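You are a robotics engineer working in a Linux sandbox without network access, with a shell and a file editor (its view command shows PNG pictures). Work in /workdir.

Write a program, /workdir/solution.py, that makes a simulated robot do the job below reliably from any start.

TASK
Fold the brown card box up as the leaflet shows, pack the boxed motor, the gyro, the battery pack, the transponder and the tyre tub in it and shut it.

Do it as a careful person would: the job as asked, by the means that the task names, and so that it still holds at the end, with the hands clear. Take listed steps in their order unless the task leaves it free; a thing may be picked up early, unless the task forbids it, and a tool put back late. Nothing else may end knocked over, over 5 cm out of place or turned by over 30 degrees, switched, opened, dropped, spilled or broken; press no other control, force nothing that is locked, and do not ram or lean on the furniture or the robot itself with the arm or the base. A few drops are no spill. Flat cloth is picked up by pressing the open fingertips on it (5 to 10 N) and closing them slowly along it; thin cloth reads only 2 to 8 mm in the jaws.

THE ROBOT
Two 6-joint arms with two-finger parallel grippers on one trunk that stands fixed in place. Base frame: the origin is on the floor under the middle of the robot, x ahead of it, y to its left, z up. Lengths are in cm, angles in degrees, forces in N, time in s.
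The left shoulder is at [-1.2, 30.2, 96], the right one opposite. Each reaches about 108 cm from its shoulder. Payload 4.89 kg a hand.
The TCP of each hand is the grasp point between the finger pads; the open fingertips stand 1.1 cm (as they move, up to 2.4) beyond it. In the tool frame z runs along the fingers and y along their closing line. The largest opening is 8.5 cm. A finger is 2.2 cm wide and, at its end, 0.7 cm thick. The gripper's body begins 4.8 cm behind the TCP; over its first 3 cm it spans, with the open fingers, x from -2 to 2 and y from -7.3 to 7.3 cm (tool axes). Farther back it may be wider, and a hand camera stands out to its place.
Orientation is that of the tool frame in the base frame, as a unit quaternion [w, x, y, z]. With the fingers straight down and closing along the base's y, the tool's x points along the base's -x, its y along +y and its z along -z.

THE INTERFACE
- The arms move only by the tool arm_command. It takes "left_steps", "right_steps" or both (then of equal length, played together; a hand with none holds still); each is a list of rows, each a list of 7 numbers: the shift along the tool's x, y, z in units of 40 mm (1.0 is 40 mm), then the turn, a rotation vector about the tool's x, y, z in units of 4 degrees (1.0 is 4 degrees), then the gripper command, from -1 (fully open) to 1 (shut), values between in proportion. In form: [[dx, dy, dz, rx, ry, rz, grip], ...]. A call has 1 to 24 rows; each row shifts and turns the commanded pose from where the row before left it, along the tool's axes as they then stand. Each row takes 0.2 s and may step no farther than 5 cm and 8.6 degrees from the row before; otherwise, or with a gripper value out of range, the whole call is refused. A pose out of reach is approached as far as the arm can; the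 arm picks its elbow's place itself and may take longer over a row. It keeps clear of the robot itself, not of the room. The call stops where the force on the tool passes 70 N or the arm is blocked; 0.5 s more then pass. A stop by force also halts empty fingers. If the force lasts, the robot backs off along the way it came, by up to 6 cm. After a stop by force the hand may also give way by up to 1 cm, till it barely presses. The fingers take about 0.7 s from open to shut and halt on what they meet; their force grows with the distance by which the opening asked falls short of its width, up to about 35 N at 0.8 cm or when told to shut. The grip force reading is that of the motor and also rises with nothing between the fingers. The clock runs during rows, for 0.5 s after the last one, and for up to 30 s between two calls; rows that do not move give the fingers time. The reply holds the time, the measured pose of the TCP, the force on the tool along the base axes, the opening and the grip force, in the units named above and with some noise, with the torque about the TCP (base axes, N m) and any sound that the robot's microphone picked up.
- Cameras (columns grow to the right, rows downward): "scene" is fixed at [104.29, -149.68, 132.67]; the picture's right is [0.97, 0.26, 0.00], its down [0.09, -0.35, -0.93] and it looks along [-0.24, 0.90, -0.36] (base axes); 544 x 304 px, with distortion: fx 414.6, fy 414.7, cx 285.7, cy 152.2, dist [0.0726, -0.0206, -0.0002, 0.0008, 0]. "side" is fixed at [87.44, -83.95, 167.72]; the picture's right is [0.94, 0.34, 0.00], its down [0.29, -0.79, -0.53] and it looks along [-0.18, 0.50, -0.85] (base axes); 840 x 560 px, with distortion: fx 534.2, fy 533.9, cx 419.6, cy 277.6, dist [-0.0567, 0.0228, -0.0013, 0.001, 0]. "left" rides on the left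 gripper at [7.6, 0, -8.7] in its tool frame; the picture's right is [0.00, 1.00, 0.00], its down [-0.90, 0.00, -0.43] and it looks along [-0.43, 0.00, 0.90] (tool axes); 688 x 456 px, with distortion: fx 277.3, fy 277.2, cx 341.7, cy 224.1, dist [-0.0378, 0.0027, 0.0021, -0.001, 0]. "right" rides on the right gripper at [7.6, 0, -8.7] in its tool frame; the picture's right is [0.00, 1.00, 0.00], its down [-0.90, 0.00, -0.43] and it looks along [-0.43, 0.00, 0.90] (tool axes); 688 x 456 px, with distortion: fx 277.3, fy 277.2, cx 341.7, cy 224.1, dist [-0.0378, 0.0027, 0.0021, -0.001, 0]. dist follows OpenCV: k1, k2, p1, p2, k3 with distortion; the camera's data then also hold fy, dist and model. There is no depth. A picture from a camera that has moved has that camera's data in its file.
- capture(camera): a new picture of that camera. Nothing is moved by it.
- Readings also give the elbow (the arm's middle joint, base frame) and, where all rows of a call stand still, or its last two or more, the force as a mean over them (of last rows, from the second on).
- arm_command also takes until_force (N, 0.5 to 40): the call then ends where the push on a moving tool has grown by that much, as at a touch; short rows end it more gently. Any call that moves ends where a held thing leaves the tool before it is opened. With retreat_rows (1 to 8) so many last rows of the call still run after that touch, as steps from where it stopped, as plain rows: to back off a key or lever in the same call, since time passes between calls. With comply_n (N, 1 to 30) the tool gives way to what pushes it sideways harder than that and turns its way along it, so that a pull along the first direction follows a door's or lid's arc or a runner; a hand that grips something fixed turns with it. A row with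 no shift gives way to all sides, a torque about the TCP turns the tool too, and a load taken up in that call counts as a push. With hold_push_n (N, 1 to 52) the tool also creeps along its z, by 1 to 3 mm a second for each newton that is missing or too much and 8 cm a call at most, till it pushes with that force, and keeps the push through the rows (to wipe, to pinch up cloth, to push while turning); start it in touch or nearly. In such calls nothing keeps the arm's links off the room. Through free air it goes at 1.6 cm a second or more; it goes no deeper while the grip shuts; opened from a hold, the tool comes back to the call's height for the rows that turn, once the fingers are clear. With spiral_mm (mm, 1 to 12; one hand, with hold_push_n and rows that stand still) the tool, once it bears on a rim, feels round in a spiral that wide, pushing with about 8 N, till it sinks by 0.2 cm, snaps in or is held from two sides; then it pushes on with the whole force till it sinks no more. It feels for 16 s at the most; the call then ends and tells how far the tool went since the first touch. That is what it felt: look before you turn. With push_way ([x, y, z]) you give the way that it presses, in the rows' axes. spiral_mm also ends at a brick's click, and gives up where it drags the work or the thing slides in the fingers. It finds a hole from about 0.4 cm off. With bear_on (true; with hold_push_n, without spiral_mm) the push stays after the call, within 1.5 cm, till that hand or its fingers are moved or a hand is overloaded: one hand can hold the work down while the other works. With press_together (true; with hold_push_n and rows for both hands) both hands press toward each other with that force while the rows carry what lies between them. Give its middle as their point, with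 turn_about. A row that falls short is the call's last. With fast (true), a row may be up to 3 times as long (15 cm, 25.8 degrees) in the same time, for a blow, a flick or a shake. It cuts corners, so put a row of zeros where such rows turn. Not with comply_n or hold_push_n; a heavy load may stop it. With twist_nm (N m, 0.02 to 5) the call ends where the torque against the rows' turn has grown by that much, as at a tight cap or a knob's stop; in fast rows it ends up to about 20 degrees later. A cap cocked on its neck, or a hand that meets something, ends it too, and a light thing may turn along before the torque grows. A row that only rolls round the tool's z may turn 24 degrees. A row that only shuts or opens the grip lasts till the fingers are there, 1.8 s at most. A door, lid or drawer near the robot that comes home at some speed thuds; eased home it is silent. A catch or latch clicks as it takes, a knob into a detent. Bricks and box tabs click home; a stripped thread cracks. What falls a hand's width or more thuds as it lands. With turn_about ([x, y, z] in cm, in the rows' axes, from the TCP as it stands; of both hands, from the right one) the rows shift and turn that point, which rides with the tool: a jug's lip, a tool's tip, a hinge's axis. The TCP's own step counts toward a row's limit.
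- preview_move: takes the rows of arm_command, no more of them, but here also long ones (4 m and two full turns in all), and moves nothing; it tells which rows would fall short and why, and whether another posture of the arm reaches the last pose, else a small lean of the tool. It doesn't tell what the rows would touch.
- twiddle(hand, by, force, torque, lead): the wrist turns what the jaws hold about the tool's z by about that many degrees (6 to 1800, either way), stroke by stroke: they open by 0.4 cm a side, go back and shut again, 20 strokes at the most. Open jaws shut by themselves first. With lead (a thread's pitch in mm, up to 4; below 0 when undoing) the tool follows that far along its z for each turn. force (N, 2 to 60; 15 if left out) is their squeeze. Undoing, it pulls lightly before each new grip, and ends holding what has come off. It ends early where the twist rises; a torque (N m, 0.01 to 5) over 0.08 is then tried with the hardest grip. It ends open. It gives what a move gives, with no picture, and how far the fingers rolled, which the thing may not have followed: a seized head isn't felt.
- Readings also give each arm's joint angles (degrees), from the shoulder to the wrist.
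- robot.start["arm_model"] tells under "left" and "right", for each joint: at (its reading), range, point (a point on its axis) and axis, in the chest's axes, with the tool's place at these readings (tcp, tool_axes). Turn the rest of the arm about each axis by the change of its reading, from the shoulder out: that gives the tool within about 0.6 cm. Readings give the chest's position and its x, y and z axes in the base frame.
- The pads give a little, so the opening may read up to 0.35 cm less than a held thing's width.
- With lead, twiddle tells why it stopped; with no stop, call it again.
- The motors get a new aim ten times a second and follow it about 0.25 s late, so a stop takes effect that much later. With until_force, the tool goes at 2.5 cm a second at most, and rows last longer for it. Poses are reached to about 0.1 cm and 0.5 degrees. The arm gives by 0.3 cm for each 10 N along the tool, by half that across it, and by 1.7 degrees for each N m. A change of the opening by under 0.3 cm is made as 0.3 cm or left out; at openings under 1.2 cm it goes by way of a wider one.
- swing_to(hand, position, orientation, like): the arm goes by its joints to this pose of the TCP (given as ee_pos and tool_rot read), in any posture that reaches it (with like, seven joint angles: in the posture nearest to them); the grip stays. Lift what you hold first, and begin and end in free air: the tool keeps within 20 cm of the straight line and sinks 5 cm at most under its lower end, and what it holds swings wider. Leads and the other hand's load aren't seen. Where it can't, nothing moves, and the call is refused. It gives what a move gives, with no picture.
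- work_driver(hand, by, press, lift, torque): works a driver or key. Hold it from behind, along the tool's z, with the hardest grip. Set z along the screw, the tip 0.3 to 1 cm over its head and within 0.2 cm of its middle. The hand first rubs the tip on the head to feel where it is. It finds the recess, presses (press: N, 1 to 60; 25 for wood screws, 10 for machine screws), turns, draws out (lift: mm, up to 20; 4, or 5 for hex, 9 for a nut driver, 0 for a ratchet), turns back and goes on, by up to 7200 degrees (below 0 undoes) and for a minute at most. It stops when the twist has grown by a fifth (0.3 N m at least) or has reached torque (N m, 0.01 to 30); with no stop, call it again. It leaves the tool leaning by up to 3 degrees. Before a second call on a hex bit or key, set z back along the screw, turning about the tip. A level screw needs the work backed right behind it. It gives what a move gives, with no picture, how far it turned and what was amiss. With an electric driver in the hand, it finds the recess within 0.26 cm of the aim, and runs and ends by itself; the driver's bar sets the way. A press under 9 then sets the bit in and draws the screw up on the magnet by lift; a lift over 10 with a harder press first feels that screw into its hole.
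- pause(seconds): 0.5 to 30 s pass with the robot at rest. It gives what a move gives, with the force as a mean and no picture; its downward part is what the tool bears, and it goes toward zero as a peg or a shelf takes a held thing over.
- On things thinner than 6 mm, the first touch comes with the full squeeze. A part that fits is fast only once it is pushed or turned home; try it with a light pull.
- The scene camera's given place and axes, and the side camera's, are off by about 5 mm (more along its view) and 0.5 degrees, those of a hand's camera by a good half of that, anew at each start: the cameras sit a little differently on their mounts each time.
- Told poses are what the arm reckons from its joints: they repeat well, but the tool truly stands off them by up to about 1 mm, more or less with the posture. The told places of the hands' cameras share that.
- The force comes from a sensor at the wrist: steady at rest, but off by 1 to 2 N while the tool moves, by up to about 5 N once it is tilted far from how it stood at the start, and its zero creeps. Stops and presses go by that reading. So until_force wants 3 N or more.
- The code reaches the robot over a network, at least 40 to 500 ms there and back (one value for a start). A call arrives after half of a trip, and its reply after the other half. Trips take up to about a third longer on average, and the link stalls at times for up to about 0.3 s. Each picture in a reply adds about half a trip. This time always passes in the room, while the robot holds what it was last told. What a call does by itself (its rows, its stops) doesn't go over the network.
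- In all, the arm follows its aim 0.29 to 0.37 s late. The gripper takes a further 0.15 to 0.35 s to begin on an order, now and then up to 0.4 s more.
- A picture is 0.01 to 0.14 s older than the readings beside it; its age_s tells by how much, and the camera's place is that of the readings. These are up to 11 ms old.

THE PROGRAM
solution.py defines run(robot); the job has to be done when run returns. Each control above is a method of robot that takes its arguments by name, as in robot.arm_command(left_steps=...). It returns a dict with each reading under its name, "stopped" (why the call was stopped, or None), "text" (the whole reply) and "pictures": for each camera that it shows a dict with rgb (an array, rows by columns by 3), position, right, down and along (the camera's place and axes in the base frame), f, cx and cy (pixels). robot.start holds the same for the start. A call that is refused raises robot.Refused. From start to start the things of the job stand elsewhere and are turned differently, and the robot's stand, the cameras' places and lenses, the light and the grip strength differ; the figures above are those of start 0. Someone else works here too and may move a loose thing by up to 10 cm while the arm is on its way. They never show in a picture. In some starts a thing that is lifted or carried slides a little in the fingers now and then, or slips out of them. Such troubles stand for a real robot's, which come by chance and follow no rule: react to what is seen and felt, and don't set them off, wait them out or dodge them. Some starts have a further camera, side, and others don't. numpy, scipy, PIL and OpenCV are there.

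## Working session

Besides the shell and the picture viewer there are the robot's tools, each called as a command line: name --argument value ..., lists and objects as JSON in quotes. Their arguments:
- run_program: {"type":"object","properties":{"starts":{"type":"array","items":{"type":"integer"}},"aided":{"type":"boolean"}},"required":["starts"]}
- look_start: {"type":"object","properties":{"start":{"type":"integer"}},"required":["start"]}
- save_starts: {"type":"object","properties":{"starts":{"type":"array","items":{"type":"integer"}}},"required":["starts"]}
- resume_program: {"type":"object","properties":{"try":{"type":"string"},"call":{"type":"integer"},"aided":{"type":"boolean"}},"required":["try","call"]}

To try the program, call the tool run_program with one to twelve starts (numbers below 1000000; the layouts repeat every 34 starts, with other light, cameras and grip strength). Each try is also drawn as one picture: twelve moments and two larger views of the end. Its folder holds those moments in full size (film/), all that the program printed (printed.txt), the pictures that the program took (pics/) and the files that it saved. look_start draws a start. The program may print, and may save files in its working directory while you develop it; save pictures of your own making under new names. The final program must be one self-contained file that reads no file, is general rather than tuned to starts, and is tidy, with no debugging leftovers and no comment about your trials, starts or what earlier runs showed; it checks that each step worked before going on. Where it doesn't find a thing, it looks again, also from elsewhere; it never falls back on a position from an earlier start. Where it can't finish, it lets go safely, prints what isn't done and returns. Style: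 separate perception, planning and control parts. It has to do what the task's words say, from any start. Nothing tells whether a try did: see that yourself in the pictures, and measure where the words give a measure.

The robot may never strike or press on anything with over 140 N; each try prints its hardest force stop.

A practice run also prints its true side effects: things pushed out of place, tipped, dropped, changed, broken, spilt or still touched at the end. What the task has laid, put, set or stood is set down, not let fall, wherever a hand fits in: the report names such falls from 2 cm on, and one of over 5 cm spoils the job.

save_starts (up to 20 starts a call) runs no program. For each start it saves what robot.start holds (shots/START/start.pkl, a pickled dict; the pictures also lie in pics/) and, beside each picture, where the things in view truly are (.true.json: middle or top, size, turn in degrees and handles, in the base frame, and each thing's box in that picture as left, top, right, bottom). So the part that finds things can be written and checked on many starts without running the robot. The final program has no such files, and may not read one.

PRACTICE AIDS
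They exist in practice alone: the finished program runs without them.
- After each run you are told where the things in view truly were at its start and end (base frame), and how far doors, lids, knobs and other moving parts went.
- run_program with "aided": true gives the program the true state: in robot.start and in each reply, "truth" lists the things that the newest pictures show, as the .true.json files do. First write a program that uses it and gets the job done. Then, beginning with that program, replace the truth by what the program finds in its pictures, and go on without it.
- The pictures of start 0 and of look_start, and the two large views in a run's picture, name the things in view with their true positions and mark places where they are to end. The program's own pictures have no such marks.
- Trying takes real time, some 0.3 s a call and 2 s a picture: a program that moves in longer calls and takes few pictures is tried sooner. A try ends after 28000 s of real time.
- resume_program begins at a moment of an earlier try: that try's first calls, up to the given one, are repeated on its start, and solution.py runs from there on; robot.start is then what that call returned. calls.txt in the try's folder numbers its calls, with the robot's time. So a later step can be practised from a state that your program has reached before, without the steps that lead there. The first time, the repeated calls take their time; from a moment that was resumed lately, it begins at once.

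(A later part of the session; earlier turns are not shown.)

```bash
cd /workdir; cat src/a_geometry.py src/b_box.py src/c_arm.py
```

```text
"""Folds the card box as its leaflet shows, packs the five parts in it and shuts it.

Lengths are in cm, angles in degrees and forces in N; poses are 4 x 4 matrices.
"""
import itertools
import re
from dataclasses import dataclass
from functools import cached_property

import cv2
import numpy as np
from scipy.optimize import least_squares
from scipy.spatial.transform import Rotation

X, Y, Z = np.eye(3)
HANDS = ("left", "right")


class Trouble(Exception):
    """A step that cannot be done or did not work."""


# ======================================================================================
# Geometry
# ======================================================================================

def sin(degrees):
    return np.sin(np.radians(degrees))


def cos(degrees):
    return np.cos(np.radians(degrees))


def bearing(vector):
    return float(np.degrees(np.arctan2(vector[1], vector[0])))


def heading(degrees):
    return np.array([cos(degrees), sin(degrees), 0.0])


def wrapped(degrees, period=360.0):
    return (degrees + period / 2) % period - period / 2


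def unit(vector):
    vector = np.asarray(vector, float)
    return vector / np.linalg.norm(vector)


def turn(axis, degrees):
    return cv2.Rodrigues(unit(axis) * np.radians(degrees))[0]


def pose(position, rotation=np.eye(3)):
    result = np.eye(4)
    result[:3, :3], result[:3, 3] = rotation, position
    return result


def swing(point, axis, degrees):
    """The motion that turns space about the line through point."""
    rotation = turn(axis, degrees)
    return pose(point - rotation @ point, rotation)


def frame(z, y):
    """The rotation with this z axis whose y axis lies nearest to y."""
    z = unit(z)
    y = unit(y - z * np.dot(y, z))
    return np.column_stack([np.cross(y, z), y, z])


def carry(motion, points):
    return np.asarray(points, float) @ motion[:3, :3].T + motion[:3, 3]


def shifted(place, by):
    return pose(place[:3, 3] + by, place[:3, :3])


def moved_on_table(place, change):
    """The place shifted along its own x and y, and turned about the upright."""
    return place @ pose((change[0], change[1], 0), turn(Z, change[2]))


def border(corners, spacing):
    """Points along a polygon's sides, with the direction of the side at each."""
    corners = np.asarray(corners, float)
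    points, directions = [], []
    for start, end in zip(corners, np.roll(corners, -1, 0)):
        count = max(1, round(np.linalg.norm(end - start) / spacing))
        points.append(start + np.outer((np.arange(count) + 0.5) / count, end - start))
        directions.append(np.tile(unit(end - start), (count, 1)))
    return np.concatenate(points), np.concatenate(directions)


def turn_between(start, end):
    """The rotation vector, in degrees and in the axes of start, that leads to end."""
    return np.degrees(Rotation.from_matrix(start[:3, :3].T @ end[:3, :3]).as_rotvec())


def gap(start, end):
    return np.linalg.norm(end[:3, 3] - start[:3, 3]), np.linalg.norm(turn_between(start, end))


def blend(start, end, share):
    rotation = Rotation.from_rotvec(np.radians(turn_between(start, end)) * share).as_matrix()
    return pose(start[:3, 3] + share * (end[:3, 3] - start[:3, 3]), start[:3, :3] @ rotation)


# ======================================================================================
# Model of the box and of the parts
# ======================================================================================
# The box's frame lies on the table under the middle of its floor: y points to the lid and
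# x to the right side. Panels are given as they lie in the flat blank.

CARD = 0.3
CREASE_HEIGHT = CARD / 2
SIDE_X, SIDE_EDGE = 9.65, 14.8
EAR_Y, EAR_END = 7.07, 13.0
WALL_Y, WALL_HEIGHT = 7.4, 5.12
TOP_Y, INNER_Y, INNER_END = 12.5, 13.2, 18.2
LID_Y, FLAP_Y, FLAP_END = 12.52, 26.3, 30.6
WING_X, WING_EDGE = 9.2, 13.6


@dataclass
class Panel:
    """The panel hangs on its parent by a crease through hinge and lies beyond it toward outward."""
    parent: str
    hinge: np.ndarray
    outward: np.ndarray
    outline: list

    @cached_property
    def axis(self):
        return np.cross(self.outward, Z)

    @cached_property
    def rim(self):
        """Points along the outline, halfway through the card, with the outline's direction at each."""
        return border([(x, y, CREASE_HEIGHT) for x, y in self.outline], 0.6)

    @cached_property
    def dots(self):
        """Points spread over the panel."""
        corners = np.float32(self.outline)
        spans = [np.linspace(low + 0.3, high - 0.3, 2 + int((high - low) / 3.5))
                 for low, high in zip(corners.min(0), corners.max(0))]
        return np.array([(x, y, CREASE_HEIGHT) for x, y in itertools.product(*spans)
                         if cv2.pointPolygonTest(corners, (float(x), float(y)), True) > 0.2])


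def box_panels():
    def panel(parent, x, y, outward, outline):
        return Panel(parent, np.array([x, y, CREASE_HEIGHT]), outward, outline)

    def strip(half_width, start, end, end_half_width=None):
        last = end_half_width or half_width
        return [(-half_width, start), (half_width, start), (last, end), (-last, end)]

    panels = {
        "floor": panel(None, 0, 0, X, strip(SIDE_X, -WALL_Y, WALL_Y)),
        "front": panel("floor", 0, -WALL_Y, -Y, strip(SIDE_X, -WALL_Y, -TOP_Y)),
        "top": panel("front", 0, -TOP_Y, -Y, strip(9.4, -TOP_Y, -INNER_Y)),
        "inner": panel("top", 0, -INNER_Y, -Y, strip(9.4, -INNER_Y, -INNER_END)),
        "back": panel("floor", 0, WALL_Y, Y, strip(SIDE_X, WALL_Y, LID_Y)),
        "lid": panel("back", 0, LID_Y, Y, strip(WING_X, LID_Y, FLAP_Y)),
        "flap": panel("lid", 0, FLAP_Y, Y, strip(8.8, FLAP_Y, FLAP_END, 7.7)),
    }
    for side, sign in SIDES.items():
        panels[side] = panel("floor", sign * SIDE_X, 0, sign * X, [
            (sign * x, y) for x, y in ((SIDE_X, -EAR_Y), (SIDE_EDGE, -EAR_Y), (SIDE_EDGE, EAR_Y), (SIDE_X, EAR_Y))])
        for end, way in ENDS.items():
            panels[f"{side} {end} ear"] = panel(side, sign * SIDE_X, way * EAR_Y, way * Y, [
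                (sign * x, way * y) for x, y in ((10.1, EAR_Y), (14.7, EAR_Y), (14.7, 11.2), (13.2, EAR_END),
                                                 (10.1, EAR_END))])
        panels[f"{side} wing"] = panel("lid", sign * WING_X, 20, sign * X, [
            (sign * x, y) for x, y in ((WING_X, 13.0), (11.6, 14.2), (WING_EDGE, 17.5), (WING_EDGE, 24.0),
                                       (WING_X, 25.7))])
    return panels


SIDES = {"left": -1, "right": 1}
ENDS = {"front": -1, "back": 1}
PANELS = box_panels()


def sprung_back(folded):
    """The angle at which a crease rests after it was folded so far."""
    return max(0.0, 0.58 * (folded - 8))


@dataclass
class Box:
    """Where the box stands and how far each crease is folded."""
    place: np.ndarray
    folds: dict

    def folded(self, folds):
        return Box(self.place, {**self.folds, **folds})

    def at(self, place):
        return Box(place, self.folds)

    def dots(self):
        motions = self.motions()
        return np.concatenate([carry(motions[name], panel.dots) for name, panel in PANELS.items()])

    def motions(self):
        """For each panel, what takes it from the flat blank's axes to the base frame."""
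        motions = {None: self.place}
        for name, panel in PANELS.items():
            motions[name] = motions[panel.parent] @ swing(panel.hinge, panel.axis, self.folds.get(name, 0.0))
        return motions

    def blocks(self, without=()):
        motions = self.motions()
        return [block(motions[name], (*np.min(panel.outline, 0), 0), (*np.max(panel.outline, 0), CARD))
                for name, panel in PANELS.items() if name not in without]




@dataclass(frozen=True)
class Part:
    """A thing to pack: its length, width and height, and the hue and least saturation of its colour."""
    name: str
    size: tuple
    hue: float
    saturation: float
    is_round: bool = False

    @cached_property
    def corners(self):
        if self.is_round:
            foot = [self.size[0] / 2 * heading(angle) for angle in range(0, 360, 20)]
        else:
            foot = [np.multiply(self.size, (x, y, 0)) / 2 for x in (-1, 1) for y in (-1, 1)]
        return np.concatenate([foot, foot + self.size[2] * Z])

    def block(self, place):
        return block(place, self.corners.min(0), self.corners.max(0))


PARTS = (Part("boxed motor", (4.8, 3.0, 2.4), 197, 0.3), Part("gyro", (4.2, 3.2, 2.0), 17, 0.5),
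         Part("battery pack", (5.0, 2.6, 2.5), 145, 0.25), Part("transponder", (4.6, 2.8, 2.0), 262, 0.22),
         Part("tyre tub", (4.4, 4.4, 2.3), 46, 0.5, is_round=True))
# ======================================================================================
# Model of the arms and the room
# ======================================================================================

TABLE_HEIGHT = 74.0
OPEN = 8.5
PAD_HALF_WIDTH, FINGER_THICKNESS = 1.1, 0.7
UPPER_ARM, FOREARM, SHOULDER_SHIFT, WRIST_SHIFT, WRIST_LINK, TOOL_LENGTH = 42.5, 39.2, 13.8, 13.35, 10.0, 24.21
MIRROR = {"left": -1.0, "right": 1.0}
SHOULDER = {"left": np.array([6.0, 42.0, 96.0]), "right": np.array([6.0, -42.0, 96.0])}
JOINT_LOW = np.array([-120.0, -70.0, 16.0, -55.0, 14.0, -171.0])
JOINT_HIGH = np.array([120.0, 100.0, 143.0, 262.0, 164.0, 171.0])
FINGER_BALLS = 4
CAMERA_PLACE, CLEAR_SIGHT = np.array([7.6, 0.0, -8.7]), 11.5


def other(hand):
    return HANDS[1 - HANDS.index(hand)]


def tip_length(width):
    """How far the fingertips stand beyond the TCP at this opening."""
    return np.sqrt(5.715 ** 2 - (np.asarray(width) / 2 - 0.54) ** 2) - 3.25


@dataclass
class Waypoint:
    """A pose of the TCP with the opening of the fingers."""
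    place: np.ndarray
    width: float

    def moved(self, motion):
        return Waypoint(motion @ self.place, self.width)

    def shifted(self, by):
        return Waypoint(shifted(self.place, by), self.width)

    def rolled(self):
        """The same grip with the two fingers changed over."""
        return Waypoint(self.place @ pose(np.zeros(3), turn(Z, 180)), self.width)


def fingertip_at(point, along, closing, width, finger=0):
    """Puts the end of one pad (finger 1 or -1), or the middle between them (0), at a point."""
    rotation = frame(along, closing)
    return Waypoint(pose(point - rotation @ [0, finger * width / 2, tip_length(width)], rotation), width)


def refined(path, step, angle):
    """The path with waypoints added so that none lies farther than step or angle from the last."""
    result = [path[0]]
    for start, end in zip(path, path[1:]):
        length, turned = gap(start.place, end.place)
        count = max(1, int(np.ceil(max(length / step, turned / angle) - 1e-6)))
        for share in np.arange(1, count + 1) / count:
            result.append(Waypoint(blend(start.place, end.place, share),
                                   start.width + share * (end.width - start.width)))
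    return result


def arm_plane(hand, swivel):
    """The way that the arm points, and the way from it to the robot's middle."""
    angle = MIRROR[hand] * swivel
    zero = np.zeros_like(angle)
    return (np.stack([cos(angle), sin(angle), zero], -1),
            MIRROR[hand] * np.stack([-sin(angle), cos(angle), zero], -1))


def arm_chain(hand, joints):
    """Points and directions along the arm, and the TCP's poses, for rows of six joint angles."""
    out, inward = arm_plane(hand, joints[:, 0])

    def pointing(angle):
        return out * sin(angle)[:, None] + Z * cos(angle)[:, None]

    pitch = joints[:, 1] + joints[:, 2] - joints[:, 3] + 90
    link = pointing(pitch)
    elbow = SHOULDER[hand] + UPPER_ARM * pointing(joints[:, 1])
    wrist = elbow + FOREARM * pointing(joints[:, 1] + joints[:, 2])
    along = pointing(pitch + 90) * sin(joints[:, 4:5]) + inward * cos(joints[:, 4:5])
    roll = MIRROR[hand] * joints[:, 5:6]
    x_axis = -link * cos(roll) - np.cross(along, link) * sin(roll)
    places = np.tile(np.eye(4), (len(joints), 1, 1))
    places[:, :3, :3] = np.stack([x_axis, np.cross(along, x_axis), along], -1)
    places[:, :3, 3] = wrist + WRIST_SHIFT * inward + WRIST_LINK * link + TOOL_LENGTH * along
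    return elbow, wrist, inward, link, places


def joints_for(hand, places, slack=0.0):
    """Joint angles for poses of the TCP; rows of NaN where the arm cannot work in comfort."""
    places = np.asarray(places)
    along = places[:, :3, 2]
    centre = places[:, :3, 3] - TOOL_LENGTH * along - SHOULDER[hand]
    with np.errstate(invalid="ignore"):
        aside = np.arcsin(WRIST_SHIFT / np.hypot(centre[:, 0], centre[:, 1]))
        swivel = np.degrees(MIRROR[hand] * np.arctan2(centre[:, 1], centre[:, 0]) - aside)
        out, inward = arm_plane(hand, swivel)
        pitch = np.degrees(np.arctan2((along * out).sum(1), along[:, 2])) - 90
        link = out * sin(pitch)[:, None] + Z * cos(pitch)[:, None]
        wrist = centre - WRIST_LINK * link
        ahead, above = (wrist * out).sum(1), wrist[:, 2]
        elbow = np.degrees(np.arccos((ahead ** 2 + above ** 2 - UPPER_ARM ** 2 - FOREARM ** 2)
                                     / (2 * UPPER_ARM * FOREARM)))
        lift = np.degrees(np.arctan2(ahead, above)
                          - np.arctan2(FOREARM * sin(elbow), UPPER_ARM + FOREARM * cos(elbow)))
        x_axis = places[:, :3, 0]
        roll = np.arctan2(-(x_axis * np.cross(along, link)).sum(1), -(x_axis * link).sum(1))
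        joints = np.stack([swivel, lift, elbow, (lift + elbow - pitch + 166.5) % 360 - 76.5,
                           np.degrees(np.arccos((along * inward).sum(1))),
                           MIRROR[hand] * np.degrees(roll)], -1)
        fine = ((joints > JOINT_LOW - slack) & (joints < JOINT_HIGH + slack)).all(1) & (ahead > 20 - slack / 4)
    joints[~fine] = np.nan
    return joints


def gripper_balls(widths):
    """Balls in the tool frame that cover the gripper and its camera; the fingers come first."""
    half, tip = widths / 2, tip_length(widths)
    knuckle, crank = (half + 2.3, tip - 4.9), (5.6 + 0.24 * half, -6.4 - 0.56 * half)
    paired = [(half + 0.5, tip - 1.0, 1.15), (half + 0.9, tip - 3.0, 1.4), (*knuckle, 1.8), (*crank, 1.3),
              ((knuckle[0] + crank[0]) / 2, (knuckle[1] + crank[1]) / 2, 1.5), (2.0, -7.2, 2.4)]
    balls = [(0, side * y, z, radius) for y, z, radius in paired for side in (1, -1)]
    balls += [(0, 0, z, 4.1) for z in (-11.5, -15.0, -19.5, -24.2, -27.0)]
    balls += [(-4.4, 0, -10.3, 2.6), (5.2, 0, -11.3, 1.4), (8.3, 0, -10.0, 2.3)]
    centres = np.stack([np.stack(np.broadcast_arrays(widths, *ball[:3])[1:], -1) for ball in balls], 1)
    return centres, np.array([ball[3] for ball in balls])


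def arm_balls(hand, joints, widths):
    """Centres (postures x balls x 3) and radii of balls that cover the whole arm."""
    elbow, wrist, inward, link, places = arm_chain(hand, joints)
    local, radii = gripper_balls(np.broadcast_to(np.asarray(widths, float), len(joints)))
    gripper = np.einsum("nij,nkj->nki", places[:, :3, :3], local) + places[:, None, :3, 3]
    shoulder = np.broadcast_to(SHOULDER[hand], elbow.shape)
    links = [(wrist + WRIST_SHIFT * inward + at * link, 4.2) for at in (-2.5, 2.0, 6.0)]
    links += [(wrist + at * inward, 4.3) for at in (-2.5, 3.0, 8.0)]
    links += [(wrist + share * (elbow - wrist), 4.6) for share in np.arange(0.14, 0.9, 0.14)]
    links += [(elbow + at * inward, 6.4) for at in (0.0, 7.0, 14.0)]
    links += [(elbow + share * (shoulder - elbow) + SHOULDER_SHIFT * inward, 6.2) for share in (0.2, 0.4, 0.6, 0.8, 1.0)]
    links += [(shoulder, 8.0), (shoulder - 10 * Z, 8.0)]
    return (np.concatenate([gripper, np.stack([centre for centre, _ in links], 1)], 1),
            np.concatenate([radii, [radius for _, radius in links]]))


def block(place, low, high):
    """A cuboid given by two corners in the axes of place: its middle's pose and its half sizes."""
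    low, high = np.asarray(low, float), np.asarray(high, float)
    return place @ pose((low + high) / 2), np.abs(high - low) / 2


def block_clearance(balls, blocks):
    """For each posture, the least distance between its balls and the blocks."""
    centres, radii = balls
    least = np.full(len(centres), np.inf)
    for place, half in blocks:
        outside = np.maximum(np.abs((centres - place[:3, 3]) @ place[:3, :3]) - half, 0)
        least = np.minimum(least, (np.sqrt((outside ** 2).sum(-1)) - radii).min(1))
    return least


def ball_clearance(balls, others):
    """For each posture, the least distance between its balls and all postures of the others."""
    centres, radii = balls
    far, far_radii = others[0].reshape(-1, 3), np.tile(others[1], len(others[0]))
    least = []
    for part in np.array_split(centres, 1 + centres.size * len(far) // 6_000_000):
        squares = (part ** 2).sum(-1)[..., None] + (far ** 2).sum(-1) - 2 * part @ far.T
        least.append(((np.sqrt(np.maximum(squares, 0)) - far_radii).min(2) - radii).min(1))
    return np.concatenate(least)


@dataclass
class Room:
    """The table's frame has its origin at a front corner, x along the front edge and y toward the wall."""
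    table: np.ndarray
    leaflet: np.ndarray

    LENGTH, DEPTH, WALL = 100.0, 50.0, 50.2
    LEAFLET_SIZE, LEAFLET_LEAN = (42.0, 30.4), 18.0

    @property
    def top(self):
        return self.table[2, 3]

    def inside(self, points):
        """How far points lie inside the rim of the table top."""
        x, y, _ = np.moveaxis(carry(np.linalg.inv(self.table), points), -1, 0)
        return np.minimum(np.minimum(x, self.LENGTH - x), np.minimum(y, self.DEPTH - y))

    def fixtures(self):
        width, height = self.LEAFLET_SIZE
        sheet = self.leaflet @ pose(np.zeros(3), turn(X, -self.LEAFLET_LEAN))
        return [block(self.table, (-150, self.WALL, -100), (250, self.WALL + 50, 200)),
                block(sheet, (-width / 2, 0, 0), (width / 2, 15, height))]

    def slab(self):
        return block(self.table, (0, 0, -4), (self.LENGTH, self.DEPTH, 0))

    def clearance(self, balls):
        """The least distance of each posture from the wall, the leaflet, the table and the chest."""
        centres, radii = balls
        above_table = 3 * ((centres[:, FINGER_BALLS:, 2] - radii[FINGER_BALLS:]).min(1) - self.top)
        chest = [block(np.eye(4), (-11, -57, 60), (20, 57, 79.8))]
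        return np.minimum.reduce([above_table, block_clearance(balls, self.fixtures()),
                                  block_clearance((centres[:, :-2], radii[:-2]), chest)])
```

```bash
cd /workdir; cat src/d_perception.py
```

```text
# ======================================================================================
# Perception
# ======================================================================================

CARD_WARMTH = 0.41


class Picture:
    """A camera's picture; mount is what the camera stands off the place that the robot tells."""

    def __init__(self, camera, shot, mount=np.eye(4)):
        self.camera, self.rgb = camera, np.asarray(shot["rgb"], np.float32)
        axes = Rotation.from_matrix(np.column_stack([shot["right"], shot["down"], shot["along"]])).as_matrix()
        self.told = pose(shot["position"], axes)
        self.place = self.told @ mount
        self.lens = np.array([[shot["f"], 0, shot["cx"]], [0, shot.get("fy", shot["f"]), shot["cy"]], [0, 0, 1]])
        self.distortion = np.array(shot.get("dist", np.zeros(5)), float)
        self.tone = np.log(cv2.GaussianBlur(self.rgb, (0, 0), 0.8) + 6)
        red, green, blue = np.moveaxis(self.tone, -1, 0)
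        self.warmth, self.lit = 2 * red - green - blue, self.tone.max(-1) > np.log(75)

    @property
    def eye(self):
        return self.place[:3, 3]

    def project(self, points, place=None):
        """The pixels of points in the base frame; NaN for those far outside the view."""
        place = self.place if place is None else place
        x, y, depth = np.moveaxis((points - place[:3, 3]) @ place[:3, :3], -1, 0)
        depth = np.where((depth > 1) & (x * x + y * y < 5 * depth * depth), depth, np.nan)
        x, y = x / depth, y / depth
        k1, k2, p1, p2, k3 = self.distortion
        square = x * x + y * y
        scale = 1 + square * (k1 + square * (k2 + square * k3)) + 2 * (p1 * y + p2 * x)
        return np.stack([x * scale + p2 * square, y * scale + p1 * square], -1) * self.lens.diagonal()[:2] + self.lens[:2, 2]

    def on_level(self, pixels, height):
        """Where the rays through pixels meet the level plane at this height."""
        flat = cv2.undistortPoints(np.float64(pixels).reshape(-1, 1, 2), self.lens, self.distortion)[:, 0]
        rays = np.column_stack([flat, np.ones(len(flat))]) @ self.place[:3, :3].T
        return self.eye + rays * ((height - self.eye[2]) / np.minimum(rays[:, 2:], -1e-3))

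    def over_table(self, room, height=0.0):
        """Which pixels look at the table top, and not at the leaflet."""
        rows, columns = self.lit.shape
        grid = np.stack(np.meshgrid(np.arange(2, columns, 4), np.arange(2, rows, 4)), -1)
        points = self.on_level(grid, room.top + height)
        sheet = hidden(self.eye, points, room.fixtures()[1:])
        mask = ((room.inside(points) > 0.5) & ~sheet).reshape(grid.shape[:2])
        return cv2.resize(np.uint8(mask), (columns, rows), interpolation=cv2.INTER_NEAREST) > 0

    def table_warmth(self, region):
        """The table's warmth, from the two humps that it and the card make among the region's pixels."""
        bins = np.arange(-0.6, 1.4, 0.01)
        counts = np.histogram(self.warmth[region & self.lit], bins)[0] + 1e-3
        humps = np.sqrt(np.convolve(counts, cv2.getGaussianKernel(31, 4)[:, 0], "same"))
        pairs = humps + np.roll(humps, -round(CARD_WARMTH * 100))
        return bins[np.argmax(pairs * np.exp(-(bins[:-1] - 0.18) ** 2 / 0.5))]

    def cardness(self, room):
        """1 where the card lies before the table, -1 on the bare table, and 0 where it cannot be told."""
        region = self.over_table(room)
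        share = (self.warmth - self.table_warmth(region)) / CARD_WARMTH
        return np.float32(np.clip(4 * share - 2, -1, 1) * (region & self.lit & (share > -1) & (share < 2.6)))


def sample(image, pixels):
    """The image's values at pixels; NaN outside it."""
    flat = np.float32(np.nan_to_num(pixels, nan=-9)).reshape(-1, 2)
    padded = np.resize(flat, (len(flat) // 1000 + 1, 1000, 2))
    values = cv2.remap(np.float32(image), padded, None, cv2.INTER_LINEAR, borderValue=(np.nan,) * 4)
    return values.reshape(-1, *image.shape[2:])[:len(flat)].reshape(*pixels.shape[:-1], *image.shape[2:])


def hidden(eye, points, blocks, short=0.0):
    """Which points lie behind one of the blocks, by more than short, when seen from eye."""
    result = np.zeros(len(points), bool)
    ends = 1 - short / np.linalg.norm(points - eye, axis=1)
    for place, half in blocks:
        start, rays = (eye - place[:3, 3]) @ place[:3, :3], (points - eye) @ place[:3, :3] + 1e-12
        first, second = (-half - start) / rays, (half - start) / rays
        enters, leaves = np.minimum(first, second).max(1), np.maximum(first, second).min(1)
        result |= (enters < leaves) & (enters > 0) & (enters < ends)
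    return result


def across(picture, points, directions):
    """The pixels of points on edges, and the picture's directions across these edges."""
    pixels = picture.project(points)
    along = picture.project(points + 0.1 * directions) - pixels
    return pixels, along[..., ::-1] * (1, -1) / (np.linalg.norm(along, axis=-1, keepdims=True) + 1e-9)


def contrast(picture, points, directions):
    """How plainly an edge runs through each point, from 0 to 1; NaN where the point is not in sight."""
    pixels, normals = across(picture, points, directions)
    tones = sample(picture.tone, pixels[..., None, :] + np.arange(-2.5, 3)[:, None] * normals[..., None, :])
    steps = np.abs(tones[..., 2:, :] - tones[..., :-2, :]).max((-1, -2))
    return np.where(tones.max((-1, -2)) > np.log(60), np.tanh(steps / 0.25), np.nan)


def nearest_drop(image, pixels, normals, reach):
    """Along each normal, where the image falls off most steeply, and by how much."""
    offsets = np.arange(-reach - 2, reach + 2.1, 0.5)
    values = sample(image, pixels[:, None] + offsets[:, None] * normals[:, None])
    drops = np.nan_to_num(values[:, :-6] - values[:, 6:])
    weights = np.maximum(drops - 0.6 * drops.max(1, keepdims=True), 0)
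    weights *= np.abs(np.arange(drops.shape[1]) - drops.argmax(1)[:, None]) <= 4
    found = weights @ offsets[3:-3] / (weights.sum(1) + 1e-9)
    return pixels + found[:, None] * normals, drops.max(1)


def best_place(place, points, scores, spans, steps):
    """Of the places on a grid of shifts and turns about place, that where the points score best."""
    along, aside, angles = (np.linspace(-span, span, 1 + 2 * round(span / step)) for span, step in zip(spans, steps))
    shifts = np.array(list(itertools.product(along, aside, [0])))
    best = (-np.inf, None)
    for angle in angles:
        found = scores(carry(place, shifts.reshape(-1, *[1] * (points.ndim - 1), 3) + points @ turn(Z, angle).T))
        if found.max() > best[0]:
            best = (found.max(), (*shifts[found.argmax(), :2], angle))
    return moved_on_table(place, best[1])


# ---- the table and the leaflet ---------------------------------------------------------

def paleness(picture):
    return picture.tone[..., 1] - 0.8 * picture.warmth


def find_table(pictures):
    """The table's frame, from the pale rectangle of its size that stands out best in a view from above."""
    span = np.arange(-160.0, 161.0)
    points = np.stack([*np.meshgrid(span, span), np.full((len(span),) * 2, TABLE_HEIGHT)], -1)
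    rims = np.zeros(points.shape[:2])
    for picture in pictures:
        pixels = picture.project(points)
        seen = np.where(sample(picture.lit, pixels) > 0.9, sample(paleness(picture), pixels), np.nan)
        slopes = np.nan_to_num(np.gradient(seen))
        slopes /= np.linalg.norm(slopes, axis=0) + 0.1
        rims -= np.gradient(slopes[0], axis=0) + np.gradient(slopes[1], axis=1)
    best = (-np.inf, None)
    for angle in np.arange(-180.0, 180.0):
        turned = cv2.warpAffine(rims, cv2.getRotationMatrix2D((160, 160), angle, 1), rims.shape)
        scores = cv2.boxFilter(turned, -1, (int(Room.LENGTH), int(Room.DEPTH)), anchor=(0, 0))[160:210, 80:220]
        row, column = np.unravel_index(scores.argmax(), scores.shape)
        if scores.max() > best[0]:
            best = (scores.max(), pose(TABLE_HEIGHT * Z, turn(Z, angle)) @ pose((column - 80.5, row - 0.5, 0)))
    return refine_table(pictures, best[1])


def refine_table(pictures, table):
    """Fits the table's front edge and ends as the cameras above the table top show them."""
    corners = [(0, 0, 0), (Room.LENGTH, 0, 0), (Room.LENGTH, Room.DEPTH, 0), (0, Room.DEPTH, 0)]
    rim, directions = border(corners, 1.0)
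    outward = np.cross(directions, Z)
    for reach in (14, 6, 3):
        marks = []
        for picture in pictures:
            behind = ((carry(np.linalg.inv(table), picture.eye) - rim) * outward).sum(1) < 0
            used = behind & (outward[:, 1] < 0.5) & (outward[:, 0] < 0.5)
            pixels, normals = across(picture, carry(table, rim[used]), directions[used] @ table[:3, :3].T)
            found, drops = nearest_drop(paleness(picture), pixels, -normals, reach)
            fine = (drops > 0.2) & (sample(picture.lit, found - 3 * normals) > 0.5)
            marks.append((picture, rim[used][fine], found[fine], normals[fine]))

        def misfit(change):
            return np.concatenate([change / 20, *(
                np.nan_to_num(((picture.project(carry(moved_on_table(table, change), points)) - found) * normals).sum(1))
                for picture, points, found, normals in marks)])

        table = moved_on_table(table, least_squares(misfit, np.zeros(3), loss="cauchy", f_scale=reach / 3).x)
    return table


def find_leaflet(pictures, table):
    """The foot of the leaflet: a white sheet that leans toward the wall on the back half of the table."""
    width, height = Room.LEAFLET_SIZE
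    rim, directions = border([(-width / 2, 0, 0), (width / 2, 0, 0), (width / 2, 0, height), (-width / 2, 0, height)], 2.0)
    margin = np.cross(directions, -Y)
    sheet = np.stack([rim - 0.6 * margin, rim + 1.2 * margin]) @ turn(X, -Room.LEAFLET_LEAN).T
    whiteness = [np.where(picture.lit, picture.tone[..., 2], np.nan) for picture in pictures]

    def scores(points):
        pairs = [sample(image, picture.project(points)) for picture, image in zip(pictures, whiteness)]
        return sum(np.nan_to_num(np.tanh((pair[:, 0] - pair[:, 1]) / 0.15)).sum(1) for pair in pairs)

    foot = table @ pose((Room.LENGTH / 2, 0.68 * Room.DEPTH, 0))
    for spans, steps in (((26, 7, 9), (1.3, 1.0, 3.0)), ((1.5, 1.5, 3), (0.5, 0.3, 1.0))):
        foot = best_place(foot, sheet, scores, spans, steps)
    return foot


def find_room(pictures):
    table = find_table(pictures)
    return Room(table, find_leaflet(pictures, table))


# ---- the box ---------------------------------------------------------------------------

def card_scores(pictures, images):
    """Scores rows of points by how many of them are seen on card rather than on the bare table."""
    def scores(points):
        return sum(np.nan_to_num(sample(image, picture.project(points))).sum(-1) for picture, image in zip(pictures, images))
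    return scores


def outline_marks(picture, cardness, box, reach):
    """Points of the box that stand out against the table, with the pixels at which the picture shows them."""
    motions, covered, rims = box.motions(), np.zeros(cardness.shape, np.uint8), []
    for name, panel in PANELS.items():
        points, directions = panel.rim
        faces = carry(motions[name], np.stack([points - CREASE_HEIGHT * Z, points + CREASE_HEIGHT * Z]))
        pixels, normals = across(picture, faces, directions @ motions[name][:3, :3].T)
        rims.append((faces, pixels, normals[0]))
        known = pixels[np.isfinite(pixels).all(-1)]
        if len(known):
            cv2.fillConvexPoly(covered, cv2.convexHull(np.int32(16 * known)), 1, shift=4)
    faces, pixels, normals = (np.concatenate(column, -2) for column in zip(*rims))
    normals *= np.sign(sample(covered, pixels.mean(0) - 5 * normals) - sample(covered, pixels.mean(0) + 5 * normals))[:, None]
    outer = np.int64(((pixels[1] - pixels[0]) * normals).sum(1) > 0), np.arange(len(normals))
    points, pixels = faces[outer], pixels[outer]
    found, _ = nearest_drop(picture.warmth, pixels, normals, reach)
    fine = ((sample(covered, pixels + 2 * normals) < 0.5) & (sample(cardness, found + 3.5 * normals) < -0.5)
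            & (sample(cardness, found - 4 * normals) > 0.5))
    return carry(np.linalg.inv(box.place), points[fine]), found[fine], normals[fine]


def fit_box(pictures, images, box, mounts=None):
    """Moves the box till its outline lies on the pictures'; returns it and how many points bear it out.

    With mounts, a dict by camera, the cameras' own errors are fitted too, and written into it.
    """
    cameras = sorted({picture.camera for picture in pictures}) if mounts is not None else []
    spread = np.array([1.0, 1.0, 2.0, 1.0] + [0.3] * 6 * len(cameras))
    change, start = np.zeros(len(spread)), box.place

    def mounts_after(change):
        return {camera: pose(error[:3], Rotation.from_rotvec(error[3:], degrees=True).as_matrix())
                for camera, error in zip(cameras, change[4:].reshape(-1, 6))}

    def misfit(change):
        place, errors, parts = moved_on_table(start, change), mounts_after(change), [change / spread / 2]
        for picture, (points, found, normals) in zip(pictures, marks):
            pixels = picture.project(carry(place, points), picture.told @ errors[picture.camera] if cameras else None)
            parts.append((((pixels - found) * normals).sum(1) + change[3]) / (1 + 0.7 * points[:, 2]))
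        return np.nan_to_num(np.concatenate(parts))

    for reach in (12, 5, 3):
        marks = [outline_marks(picture, image, box, reach) for picture, image in zip(pictures, images)]
        fit = least_squares(misfit, change, loss="cauchy", f_scale=reach / 3)
        change, box = fit.x, box.at(moved_on_table(start, fit.x))
        if cameras:
            mounts.update(mounts_after(change))
            for picture in pictures:
                picture.place = picture.told @ mounts[picture.camera]
    return box, int((np.abs(fit.fun[len(change):]) < 1.5).sum())


def box_is_seen(pictures, images, box):
    """Whether the pictures show card, and hardly any bare table, where the box is taken to be."""
    seen = np.concatenate([sample(image, picture.project(box.dots())) for picture, image in zip(pictures, images)])
    return (seen > 0.5).sum() > max(20, 12 * (seen < -0.5).sum())


def track_box(pictures, room, box):
    """The box as the pictures show it near its last place, or None if it is not there."""
    images = [picture.cardness(room) for picture in pictures]
    box, support = fit_box(pictures, images, box)
    return box if support > 12 and box_is_seen(pictures, images, box) else None


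def find_box(pictures, room, folds):
    """The box with these folds, wherever it is on the table, or None."""
    images = [picture.cardness(room) for picture in pictures]
    scores, dots = card_scores(pictures, images), Box(np.eye(4), folds).dots()
    middle = (dots.min(0) + dots.max(0)) / 2 * (1, 1, 0)
    place = best_place(room.table @ pose((Room.LENGTH / 2, 0.38 * Room.DEPTH, 0)), dots[::2] - middle, scores,
                       (42, 18, 180), (3, 3, 10))
    fits = []
    for angle in (0, 180):
        near = best_place(moved_on_table(place, (0, 0, angle)), dots - middle, scores, (4, 4, 10), (0.8, 0.8, 2))
        fits.append(fit_box(pictures, images, Box(near @ pose(-middle), folds)))
    box, support = max(fits, key=lambda fit: fit[1])
    return box if support > 40 and box_is_seen(pictures, images, box) else None


def fold_scores(pictures, box, name, angles):
    """For each angle of the crease, how plainly the panel's free edges show where they would then be."""
    panel = PANELS[name]
    points, directions = panel.rim
    free = (points - panel.hinge) @ panel.outward > 1.0
    scores = []
    for angle in angles:
        folded = box.folded({name: angle})
        motion, blocks = folded.motions()[name], folded.blocks(without=(name,))
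        edge, along = carry(motion, points[free]), directions[free] @ motion[:3, :3].T
        seen = [np.where(hidden(picture.eye, edge, blocks, 0.8), np.nan, contrast(picture, edge, along))
                for picture in pictures]
        scores.append(np.nansum(np.array(seen) - 0.45) / free.sum())
    return np.array(scores)


# ---- the parts -------------------------------------------------------------------------

def colour_blobs(picture, room, part):
    """The pixels of each patch of the part's colour over the table."""
    region = picture.over_table(room, part.size[2] / 2)
    plain = region & picture.lit & (np.abs(picture.warmth - picture.table_warmth(region)) < 0.08)
    if plain.sum() < 200:
        return []
    white = np.median(picture.rgb[plain], 0) / (1.0, 0.99, 0.9)
    hue, saturation, value = cv2.split(cv2.cvtColor(np.float32(np.exp(picture.tone) / white), cv2.COLOR_RGB2HSV))
    tolerance = 8 if part.hue < 60 else 24
    mask = region & (np.abs(hue - part.hue) < tolerance) & (saturation > part.saturation) & (value > 0.2)
    count, labels = cv2.connectedComponents(cv2.dilate(np.uint8(mask), np.ones((5, 5))))
    blobs = [np.argwhere(mask & (labels == label))[:, ::-1] for label in range(1, min(count, 200))]
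    return [blob for blob in blobs if len(blob) > 12]


def find_part(picture, room, part):
    """The place of the part's foot and how badly its shape fits there (cm), or None."""
    ways = np.array([heading(angle)[:2] for angle in range(0, 360, 15)])
    best = (None, np.inf)
    for blob in sorted(colour_blobs(picture, room, part), key=len)[-4:]:
        extent = (blob @ ways.T).max(0) + 0.5
        middle = picture.on_level(blob.mean(0), room.top + part.size[2] / 2)[0]
        scale = np.dot(middle - picture.eye, picture.place[:3, 2]) / picture.lens[0, 0]
        start = pose((*middle[:2], room.top))

        def misfit(change):
            pixels = picture.project(carry(moved_on_table(start, change), part.corners))
            return np.nan_to_num((pixels @ ways.T).max(0) - extent, nan=99) * scale

        for angle in (0, 45, 90, 135):
            fit = least_squares(misfit, (0, 0, angle), x_scale=(1, 1, 20), max_nfev=20)
            error = np.sqrt(np.mean(fit.fun ** 2)) - 0.7 * scale
            if error < best[1]:
                best = (moved_on_table(start, fit.x), error)
    return best if best[1] < 0.7 else None
```

```bash
cd /workdir; cat src/e_strokes.py src/f_planning.py
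```

```text
# ======================================================================================
# Planning: the strokes that fold the card, in the box's frame
# ======================================================================================

RAMP = 6.0
FREE_HEIGHT = 10.0


class Crease:
    """The upright plane across a crease, with coordinates (out from the crease, up from the table)."""

    def __init__(self, hinge, outward, length, station=0.0):
        self.outward, self.length = outward, length
        self.origin = hinge * (1, 1, 0) + station * np.abs(np.cross(outward, Z))

    def face(self, angle, radius):
        """The point of the panel's outer face at this radius."""
        return np.array([radius * cos(angle) + CREASE_HEIGHT * sin(angle),
                         CREASE_HEIGHT * (1 - cos(angle)) + radius * sin(angle)])

    def pad(self, point, lean=RAMP, width=OPEN, finger=1):
        """The end of the outer (1) or inner (-1) finger's pad at a point, with the hand leaning outward."""
        return fingertip_at(self.origin + point[0] * self.outward + point[1] * Z,
                            -Z * cos(lean) - self.outward * sin(lean), self.outward, width, finger)

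    def shut_fingers(self, point, lean):
        """The middle of the shut fingers' end at a point, with their flat side toward the crease."""
        return fingertip_at(self.origin + point[0] * self.outward + point[1] * Z,
                            -Z * cos(lean) - self.outward * sin(lean), np.cross(self.outward, Z), 0.0)

    def lift(self, press=0.45, to=52.0):
        """The pad, pressed on the edge that lies on the table, takes it up by friction."""
        path = [self.pad(self.face(angle, self.length - press)) for angle in np.linspace(0, to, 9)]
        return path + [self.pad(self.face(angle, self.length + 0.9)) for angle in (to - 10, to / 2)]

    def behind(self, angle, lean=RAMP, width=OPEN, ahead=0.2, overlap=1.4):
        """The pad lies behind the raised panel: at first on its edge, then with its end on the face."""
        if angle >= 90 - lean:
            return self.pad(self.face(angle, self.length - overlap), lean, width)
        point = self.face(angle, self.length) - overlap * np.array([sin(lean), cos(lean)]) - (ahead, 0)
        return self.pad((point[0], max(point[1], 0.25 + 0.8 * sin(lean))), lean, width)

    def push_over(self, to):
        """The pad pushes the raised panel over and lets it spring back."""
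        def behind(angle):
            return self.behind(angle, width=np.interp(angle, (90, 120), (OPEN, 4.0)))

        over = [behind(angle) for angle in np.linspace(10, to, int(to / 8))]
        back = [behind(angle) for angle in np.linspace(to, 60, 6)[1:]]
        return [self.behind(10, ahead=-0.8), *over, *back, self.pad(self.face(55, self.length + 1.0))]


def ear_stroke(side, end, to=163.0):
    """One finger backs the side while the other sweeps the ear round and pinches it to the side."""
    sign, way = SIDES[side], ENDS[end]
    reach, height = 3.8, 3.2
    apex = np.array([sign * (SIDE_X + 0.25), way * EAR_Y, height])

    def jaws(angle, off=0.0, wider=0.0):
        half = (180 - angle) / 2
        inside = -sign * X * sin(half) - way * Y * cos(half)
        depth = reach * cos(half) - PAD_HALF_WIDTH - CREASE_HEIGHT * sin(half) - off
        return fingertip_at(apex + depth * inside, -Z, np.cross(Z, inside),
                            min(OPEN, 2 * reach * sin(half) + CARD * cos(half) + wider))

    start = jaws(0, off=3.4)
    sweep = [jaws(angle) for angle in np.linspace(0, to, 17)]
    back = [jaws(angle) for angle in (135, 110)] + [jaws(90, off=0.6, wider=2.5)]
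    return [start.shifted((FREE_HEIGHT - height) * Z), start, *sweep, *back, back[-1].shifted((FREE_HEIGHT - height) * Z)]


FRONT_CREASE = Crease(PANELS["front"].hinge, -Y, TOP_Y - WALL_Y + CREASE_HEIGHT)
ROLL_CREASE = Crease(PANELS["top"].hinge, -Y, INNER_END - TOP_Y)


def roll_over_stroke():
    """One finger stands the front wall up, the other turns the inner wall down over the ears; both pinch it home."""
    wall = TOP_Y - WALL_Y

    def jaws(roll):
        outer = FRONT_CREASE.face(90, wall - np.interp(roll, (90, 165), (1.2, 3.2)))
        crease = (CREASE_HEIGHT + wall) * Y[:2] + (INNER_Y - TOP_Y) * heading(90 + min(roll, 90))[:2]
        span = crease + FRONT_CREASE.face(90 + roll, np.interp(roll, (120, 180), (3.7, 3.2))) - (0, CREASE_HEIGHT) - outer
        return FRONT_CREASE.pad(outer, bearing((-span[0], span[1])), np.linalg.norm(span))

    start = FRONT_CREASE.behind(10, 30, ahead=-2.0)
    stand_up = [FRONT_CREASE.behind(angle, np.interp(angle, (40, 88), (30, 48)), overlap=1.2)
                for angle in np.linspace(10, 88, 10)]
    deep = [FRONT_CREASE.pad(point, lean, width) for point, lean, width in (
        ((0.35, 2.6), 8, 4.4), ((0.35, 2.3), 0, 4.6), ((0.35, 0.85), 0, 4.6), ((0.15, 0.85), 0, 2.8),
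        ((0.15, 0.9), 0, 1.6), ((0.15, 0.9), 0, 1.0))]
    return [start.shifted(7 * Z - 2 * Y), start, *stand_up, *(jaws(roll) for roll in (55, *range(70, 151, 10))), *deep]


BACK_CREASE = Crease(PANELS["back"].hinge, Y, FLAP_Y - WALL_Y + CREASE_HEIGHT)


def lid_point(back, lid, radius):
    """The point of the lid's outer face at this radius from its crease, in the plane of the back crease."""
    return (LID_Y - WALL_Y) * heading(back)[:2] + BACK_CREASE.face(back + lid, radius)


def on_lid(back, lid, radius, off=0.0, lean=50.0):
    """The open hand leans back, with the end of its upper finger on the lid."""
    angle = back + lid
    off += FINGER_THICKNESS * max(0.0, sin(angle + lean))
    return BACK_CREASE.pad(lid_point(back, lid, radius) + off * heading(angle - 90)[:2], lean,
                           np.interp(angle, (30, 70), (3.0, OPEN)), finger=-1)


def astride_lid(lid):
    """One finger backs the upright back wall while the other bears on the lid."""
    behind = BACK_CREASE.face(90, WALL_HEIGHT - 1.1)
    radii = np.linspace(6, 9, 31)
    spans = np.array([lid_point(90, lid, radius) - behind for radius in radii])
    span = [np.interp(OPEN, np.linalg.norm(spans, axis=1), part) for part in spans.T]
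    return BACK_CREASE.pad(behind, bearing((-span[0], span[1])))


def lower_lid_stroke(to=55.0):
    start = on_lid(26, 4, 12.8, off=2.0)
    rise = [on_lid(back, 4, 12.6) for back in np.linspace(26, 86, 7)]
    over = [on_lid(90, lid, radius) for lid, radius in ((10, 11.0), (20, 9.2), (30, 7.7), (38, 7.6))]
    return [start.shifted(4 * Y + 6 * Z), start.shifted(2 * Y), start, *rise, *over, astride_lid(46), astride_lid(to)]


def flap_point(back, lid, flap, radius):
    """The point of the flap's outer face at this radius from its crease, in the plane of the back crease."""
    return ((LID_Y - WALL_Y) * heading(back) + (FLAP_Y - LID_Y) * heading(back + lid))[:2] + BACK_CREASE.face(
        back + lid + flap, radius)


def lid_lift_stroke(flap, to=72.0):
    """The fingers take the lid by its flap and lift it, a little taut, so that the back crease gives."""
    def holding(angle, width=0.0):
        slope = angle + flap - 0.2 * angle
        tip = (FLAP_Y - WALL_Y + min(0.12, angle / 30)) * heading(angle) + 1.8 * heading(slope)
        return fingertip_at(BACK_CREASE.origin + tip[0] * Y + (tip[1] + CREASE_HEIGHT) * Z,
                            -Y * cos(slope) - Z * sin(slope), Y, width)

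    def drawn_back(point, by):
        return point.shifted(-by * point.place[:3, 2])

    rest = sprung_back(to)
    return [drawn_back(holding(0, 4.0), 5.0).shifted(4 * Z), drawn_back(holding(0, 4.0), 4.0), holding(0, 4.0),
            holding(0), holding(0), *(holding(angle) for angle in np.linspace(0, to, 8)), holding((to + rest) / 2),
            holding(rest), holding(rest, 4.0), holding(rest, 4.0), drawn_back(holding(rest, 4.0), 6.0)]


def on_flap(lid, flap, radius, lean=15.0, off=0.0):
    """The shut fingers, leaning forward, with their inner edge on the flap's outer face."""
    edge = flap_point(90, lid, flap, radius) + off * heading(lid + flap)[:2]
    return FRONT_CREASE.shut_fingers(np.array([-2 * WALL_Y - edge[0], edge[1]]) + PAD_HALF_WIDTH * heading(-lean)[:2], lean)
# ======================================================================================
# Planning: which hand does what, and how it gets there
# ======================================================================================

ENOUGH_ROOM = 2.5
LEAST_ROOM = 0.6
HOLD_APPROACH = 9.0


@dataclass
class Sweep:
    """A path of one arm with the space that it takes."""
    hand: str
    path: list
    balls: tuple
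    room: float


def sweep_of(room, hand, path, step=2.5, angle=12.0):
    """The sweep of a path, or None if the arm cannot follow it."""
    fine = refined(path, step, angle)
    joints = joints_for(hand, [point.place for point in fine])
    if np.isnan(joints).any() or (len(fine) > 1 and np.abs(np.diff(joints, axis=0)).max() > 60):
        return None
    balls = arm_balls(hand, joints, [point.width for point in fine])
    return Sweep(hand, path, balls, room.clearance(balls).min())


def balls_at(hand, points):
    return arm_balls(hand, joints_for(hand, [point.place for point in points], slack=8.0),
                     [point.width for point in points])


def joined(*groups):
    """Several groups of balls as one posture."""
    return (np.concatenate([centres.reshape(-1, 3) for centres, _ in groups])[None],
            np.concatenate([np.tile(radii, len(centres)) for centres, radii in groups]))


def thinned(balls, spacing=2.0):
    """The postures that differ from the last kept one by more than spacing."""
    centres, radii = balls
    kept = [centres[0]]
    for posture in centres[1:]:
        if all(np.abs(posture - earlier).max() > spacing for earlier in kept):
            kept.append(posture)
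    return np.array(kept), radii + spacing / 4


def hold_candidates(box, spots):
    """Shut fingers standing on spots of the card, leaning every way, and what each lean costs."""
    points, costs = [], []
    leans = [(0, way) for way in (0, 45)] + list(itertools.product((18, 32, 45), range(0, 360, 30)))
    for (x, y), (lean, way), roll in itertools.product(spots, leans, (0, 90, 180, 270)):
        along = -Z * cos(lean) - heading(way) * sin(lean)
        closing = turn(along, roll) @ heading(way + 90)
        corner = (0.7 if roll % 180 else PAD_HALF_WIDTH) * sin(lean)
        points.append(fingertip_at(np.array([x, y, CARD + corner]), along, closing, 0.0).moved(box.place))
        costs.append(lean / 90 + (0.3 * lean / 45 if roll % 180 else 0) + 0.04 * np.hypot(*np.subtract((x, y), np.mean(spots, 0))))
    return points, np.array(costs)


def hold_room(room, hand, points, blocks, work):
    """The clearance of each holding pose, on the card and above it, from all that is about."""
    least = np.full(len(points), -np.inf)
    places = np.array([point.place for point in points])
    raised = places.copy()
    raised[:, 2, 3] += HOLD_APPROACH
    low, high = joints_for(hand, places), joints_for(hand, raised)
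    fine = np.flatnonzero(np.abs(low - high).max(1) < 40)
    if len(fine):
        balls = arm_balls(hand, low[fine], 0.0)
        least[fine] = np.minimum.reduce([room.clearance(balls), room.clearance(arm_balls(hand, high[fine], 0.0)),
                                         block_clearance(balls, blocks) + 1.0])
        fine = fine[least[fine] > LEAST_ROOM]
    if len(fine):
        least[fine] = np.minimum(least[fine], ball_clearance(arm_balls(hand, low[fine], 0.0), thinned(work.balls)))
    return least


def plan_held_work(room, box, paths, spots, blocks, hold):
    """Picks one of the paths, the hand for it, and the place where the other hand holds the card down.

    hold is the (hand, waypoint) that holds already, or None; it is kept where it leaves room.
    """
    works = [sweep_of(room, hand, path) for path in paths for hand in HANDS]
    works = sorted((work for work in works if work and work.room > LEAST_ROOM), key=lambda work: -work.room)
    for work in works:
        if hold and hold[0] != work.hand and min(
                work.room, hold_room(room, hold[0], [hold[1]], blocks, work)[0]) > ENOUGH_ROOM - 1:
            return work, hold[1]
    points, costs = spots if isinstance(spots, tuple) else hold_candidates(box, spots)
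    best = (-np.inf, None, None)
    for work in works:
        least = hold_room(room, other(work.hand), points, blocks, work)
        scores = np.where(least > LEAST_ROOM, 2 * np.minimum(least, min(work.room, ENOUGH_ROOM)) - costs, -np.inf)
        if scores.max() > best[0]:
            best = (scores.max(), work, points[scores.argmax()])
    if best[1] is None:
        raise Trouble("the two hands have no room for this fold")
    return best[1:]


def plan_travel(room, hand, start, goal, blocks, other_balls=None):
    """A path through free air from one waypoint to another, or None."""
    ends = joints_for(hand, [start.place, goal.place], slack=8.0)
    if np.isnan(ends).any():
        return None
    widths, blocks = (start.width, goal.width), [*blocks, room.slab()]

    def free_room(joints):
        least = np.inf
        for width in set(widths):
            balls = arm_balls(hand, joints, width)
            least = np.minimum(least, np.minimum(room.clearance(balls), block_clearance(balls, blocks)))
            if other_balls:
                least = np.minimum(least, ball_clearance(balls, other_balls))
        return least

    def leg(first, last):
        return np.linspace(first, last, 2 + int((np.abs(last - first) * (1, 1, 1, 0.5, 0.5, 0.3)).max() / 1.5))

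    at_ends = free_room(ends) - 0.15

    def is_free(joints):
        away = np.abs(joints[:, None] - ends).max(2)
        return (free_room(joints) >= np.minimum(ENOUGH_ROOM, (at_ends + 0.04 * away).min(1))).all()

    def routes():
        yield []
        for rise in (6, 12, 20, 30):
            tops = joints_for(hand, [shifted(point.place, rise * Z) for point in (start, goal)])
            yield from ([tops[0]], [tops[1]], list(tops))
        random = np.random.default_rng(0)
        for spread in np.repeat((12, 25, 40), 60):
            detours = ends + (0, -spread / 2, 0, 0, 0, 0) + random.normal(size=(2, 6)) * spread * (1, 0.7, 0.7, 1, 0.7, 1)
            detours = np.clip(detours, JOINT_LOW + 3, JOINT_HIGH - 8)
            yield from ([detours.mean(0)], list(detours))

    for between in routes():
        stops = [ends[0], *between, ends[1]]
        if np.isnan(stops).any() or (between and free_room(np.array(between)).min() < ENOUGH_ROOM):
            continue
        joints = np.concatenate([leg(first, last) for first, last in zip(stops, stops[1:])])
        places = arm_chain(hand, joints)[-1]
        if not np.isnan(joints_for(hand, places, slack=8.0)).any() and is_free(joints):
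            path = [start]
            for place in places[:-1]:
                length, turned = gap(path[-1].place, place)
                if length > 2.4 or turned > 4.5:
                    path.append(Waypoint(place, goal.width))
            return path[1:] + [goal]
    return None


def rest_places(room, hand, start, work):
    """Poses for a hand that is not needed, clear of the other's work, the best first."""
    joints = np.array([(swivel, lift, elbow, lift + elbow, 90, 0) for swivel in range(-70, 60, 10) for lift, elbow in (
        (-25, 120), (-15, 105), (0, 90), (-25, 105), (-35, 125), (-30, 95), (-15, 80), (-40, 110))], float)
    balls, places = arm_balls(hand, joints, OPEN), arm_chain(hand, joints)[-1]
    least = np.minimum(3 * room.clearance(balls), ball_clearance(balls, thinned(work, 4.0)))
    order = np.argsort(np.linalg.norm(places[:, :3, 3] - start.place[:3, 3], axis=1) / 8 - np.minimum(least, 15))
    return [Waypoint(places[index], start.width) for index in order if least[index] > ENOUGH_ROOM][:6]


def view_places(room, hand, start, target, distance, blocks, wide=None, unlike=()):
    """Poses from which the hand's camera sees the target past its fingers, with their costs, the best first.

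    wide is the direction that the long side of the picture should have, if any; unlike holds poses to keep away from.
    """
    leans = [(0, 0), *itertools.product((15, 30, 45, 58), range(0, 360, 30))]
    places, costs = [], []
    for (lean, way), roll in itertools.product(leans, range(0, 360, 30)):
        sight = -Z * cos(lean) - heading(way) * sin(lean)
        rotation = frame(sight, heading(roll)) @ turn(Y, CLEAR_SIGHT)
        places.append(pose(target - distance * sight - rotation @ CAMERA_PLACE, rotation))
        costs.append(lean / 20 + (0 if wide is None else 4 * (1 - np.dot(wide, rotation[:, 1]) ** 2)))
    joints = joints_for(hand, places, slack=-4.0)
    fine = np.flatnonzero(np.isfinite(joints[:, 0]))
    if not len(fine):
        return []
    balls = arm_balls(hand, joints[fine], OPEN)
    fine = fine[np.minimum(room.clearance(balls), block_clearance(balls, blocks)) > 2 * ENOUGH_ROOM]
    views = [(costs[index] + gap(start.place, places[index])[1] / 150
              + sum(max(0.0, 100 - gap(place, places[index])[1]) / 25 for place in unlike),
              Waypoint(places[index], start.width)) for index in fine]
    return sorted(views, key=lambda view: view[0])


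def sight_balls(view, target):
    """Balls that cover what a camera at this pose needs free to see the target."""
    eye = carry(view.place, CAMERA_PLACE)
    return np.linspace(eye, target, 6)[None], np.linspace(4, 14, 6)
```

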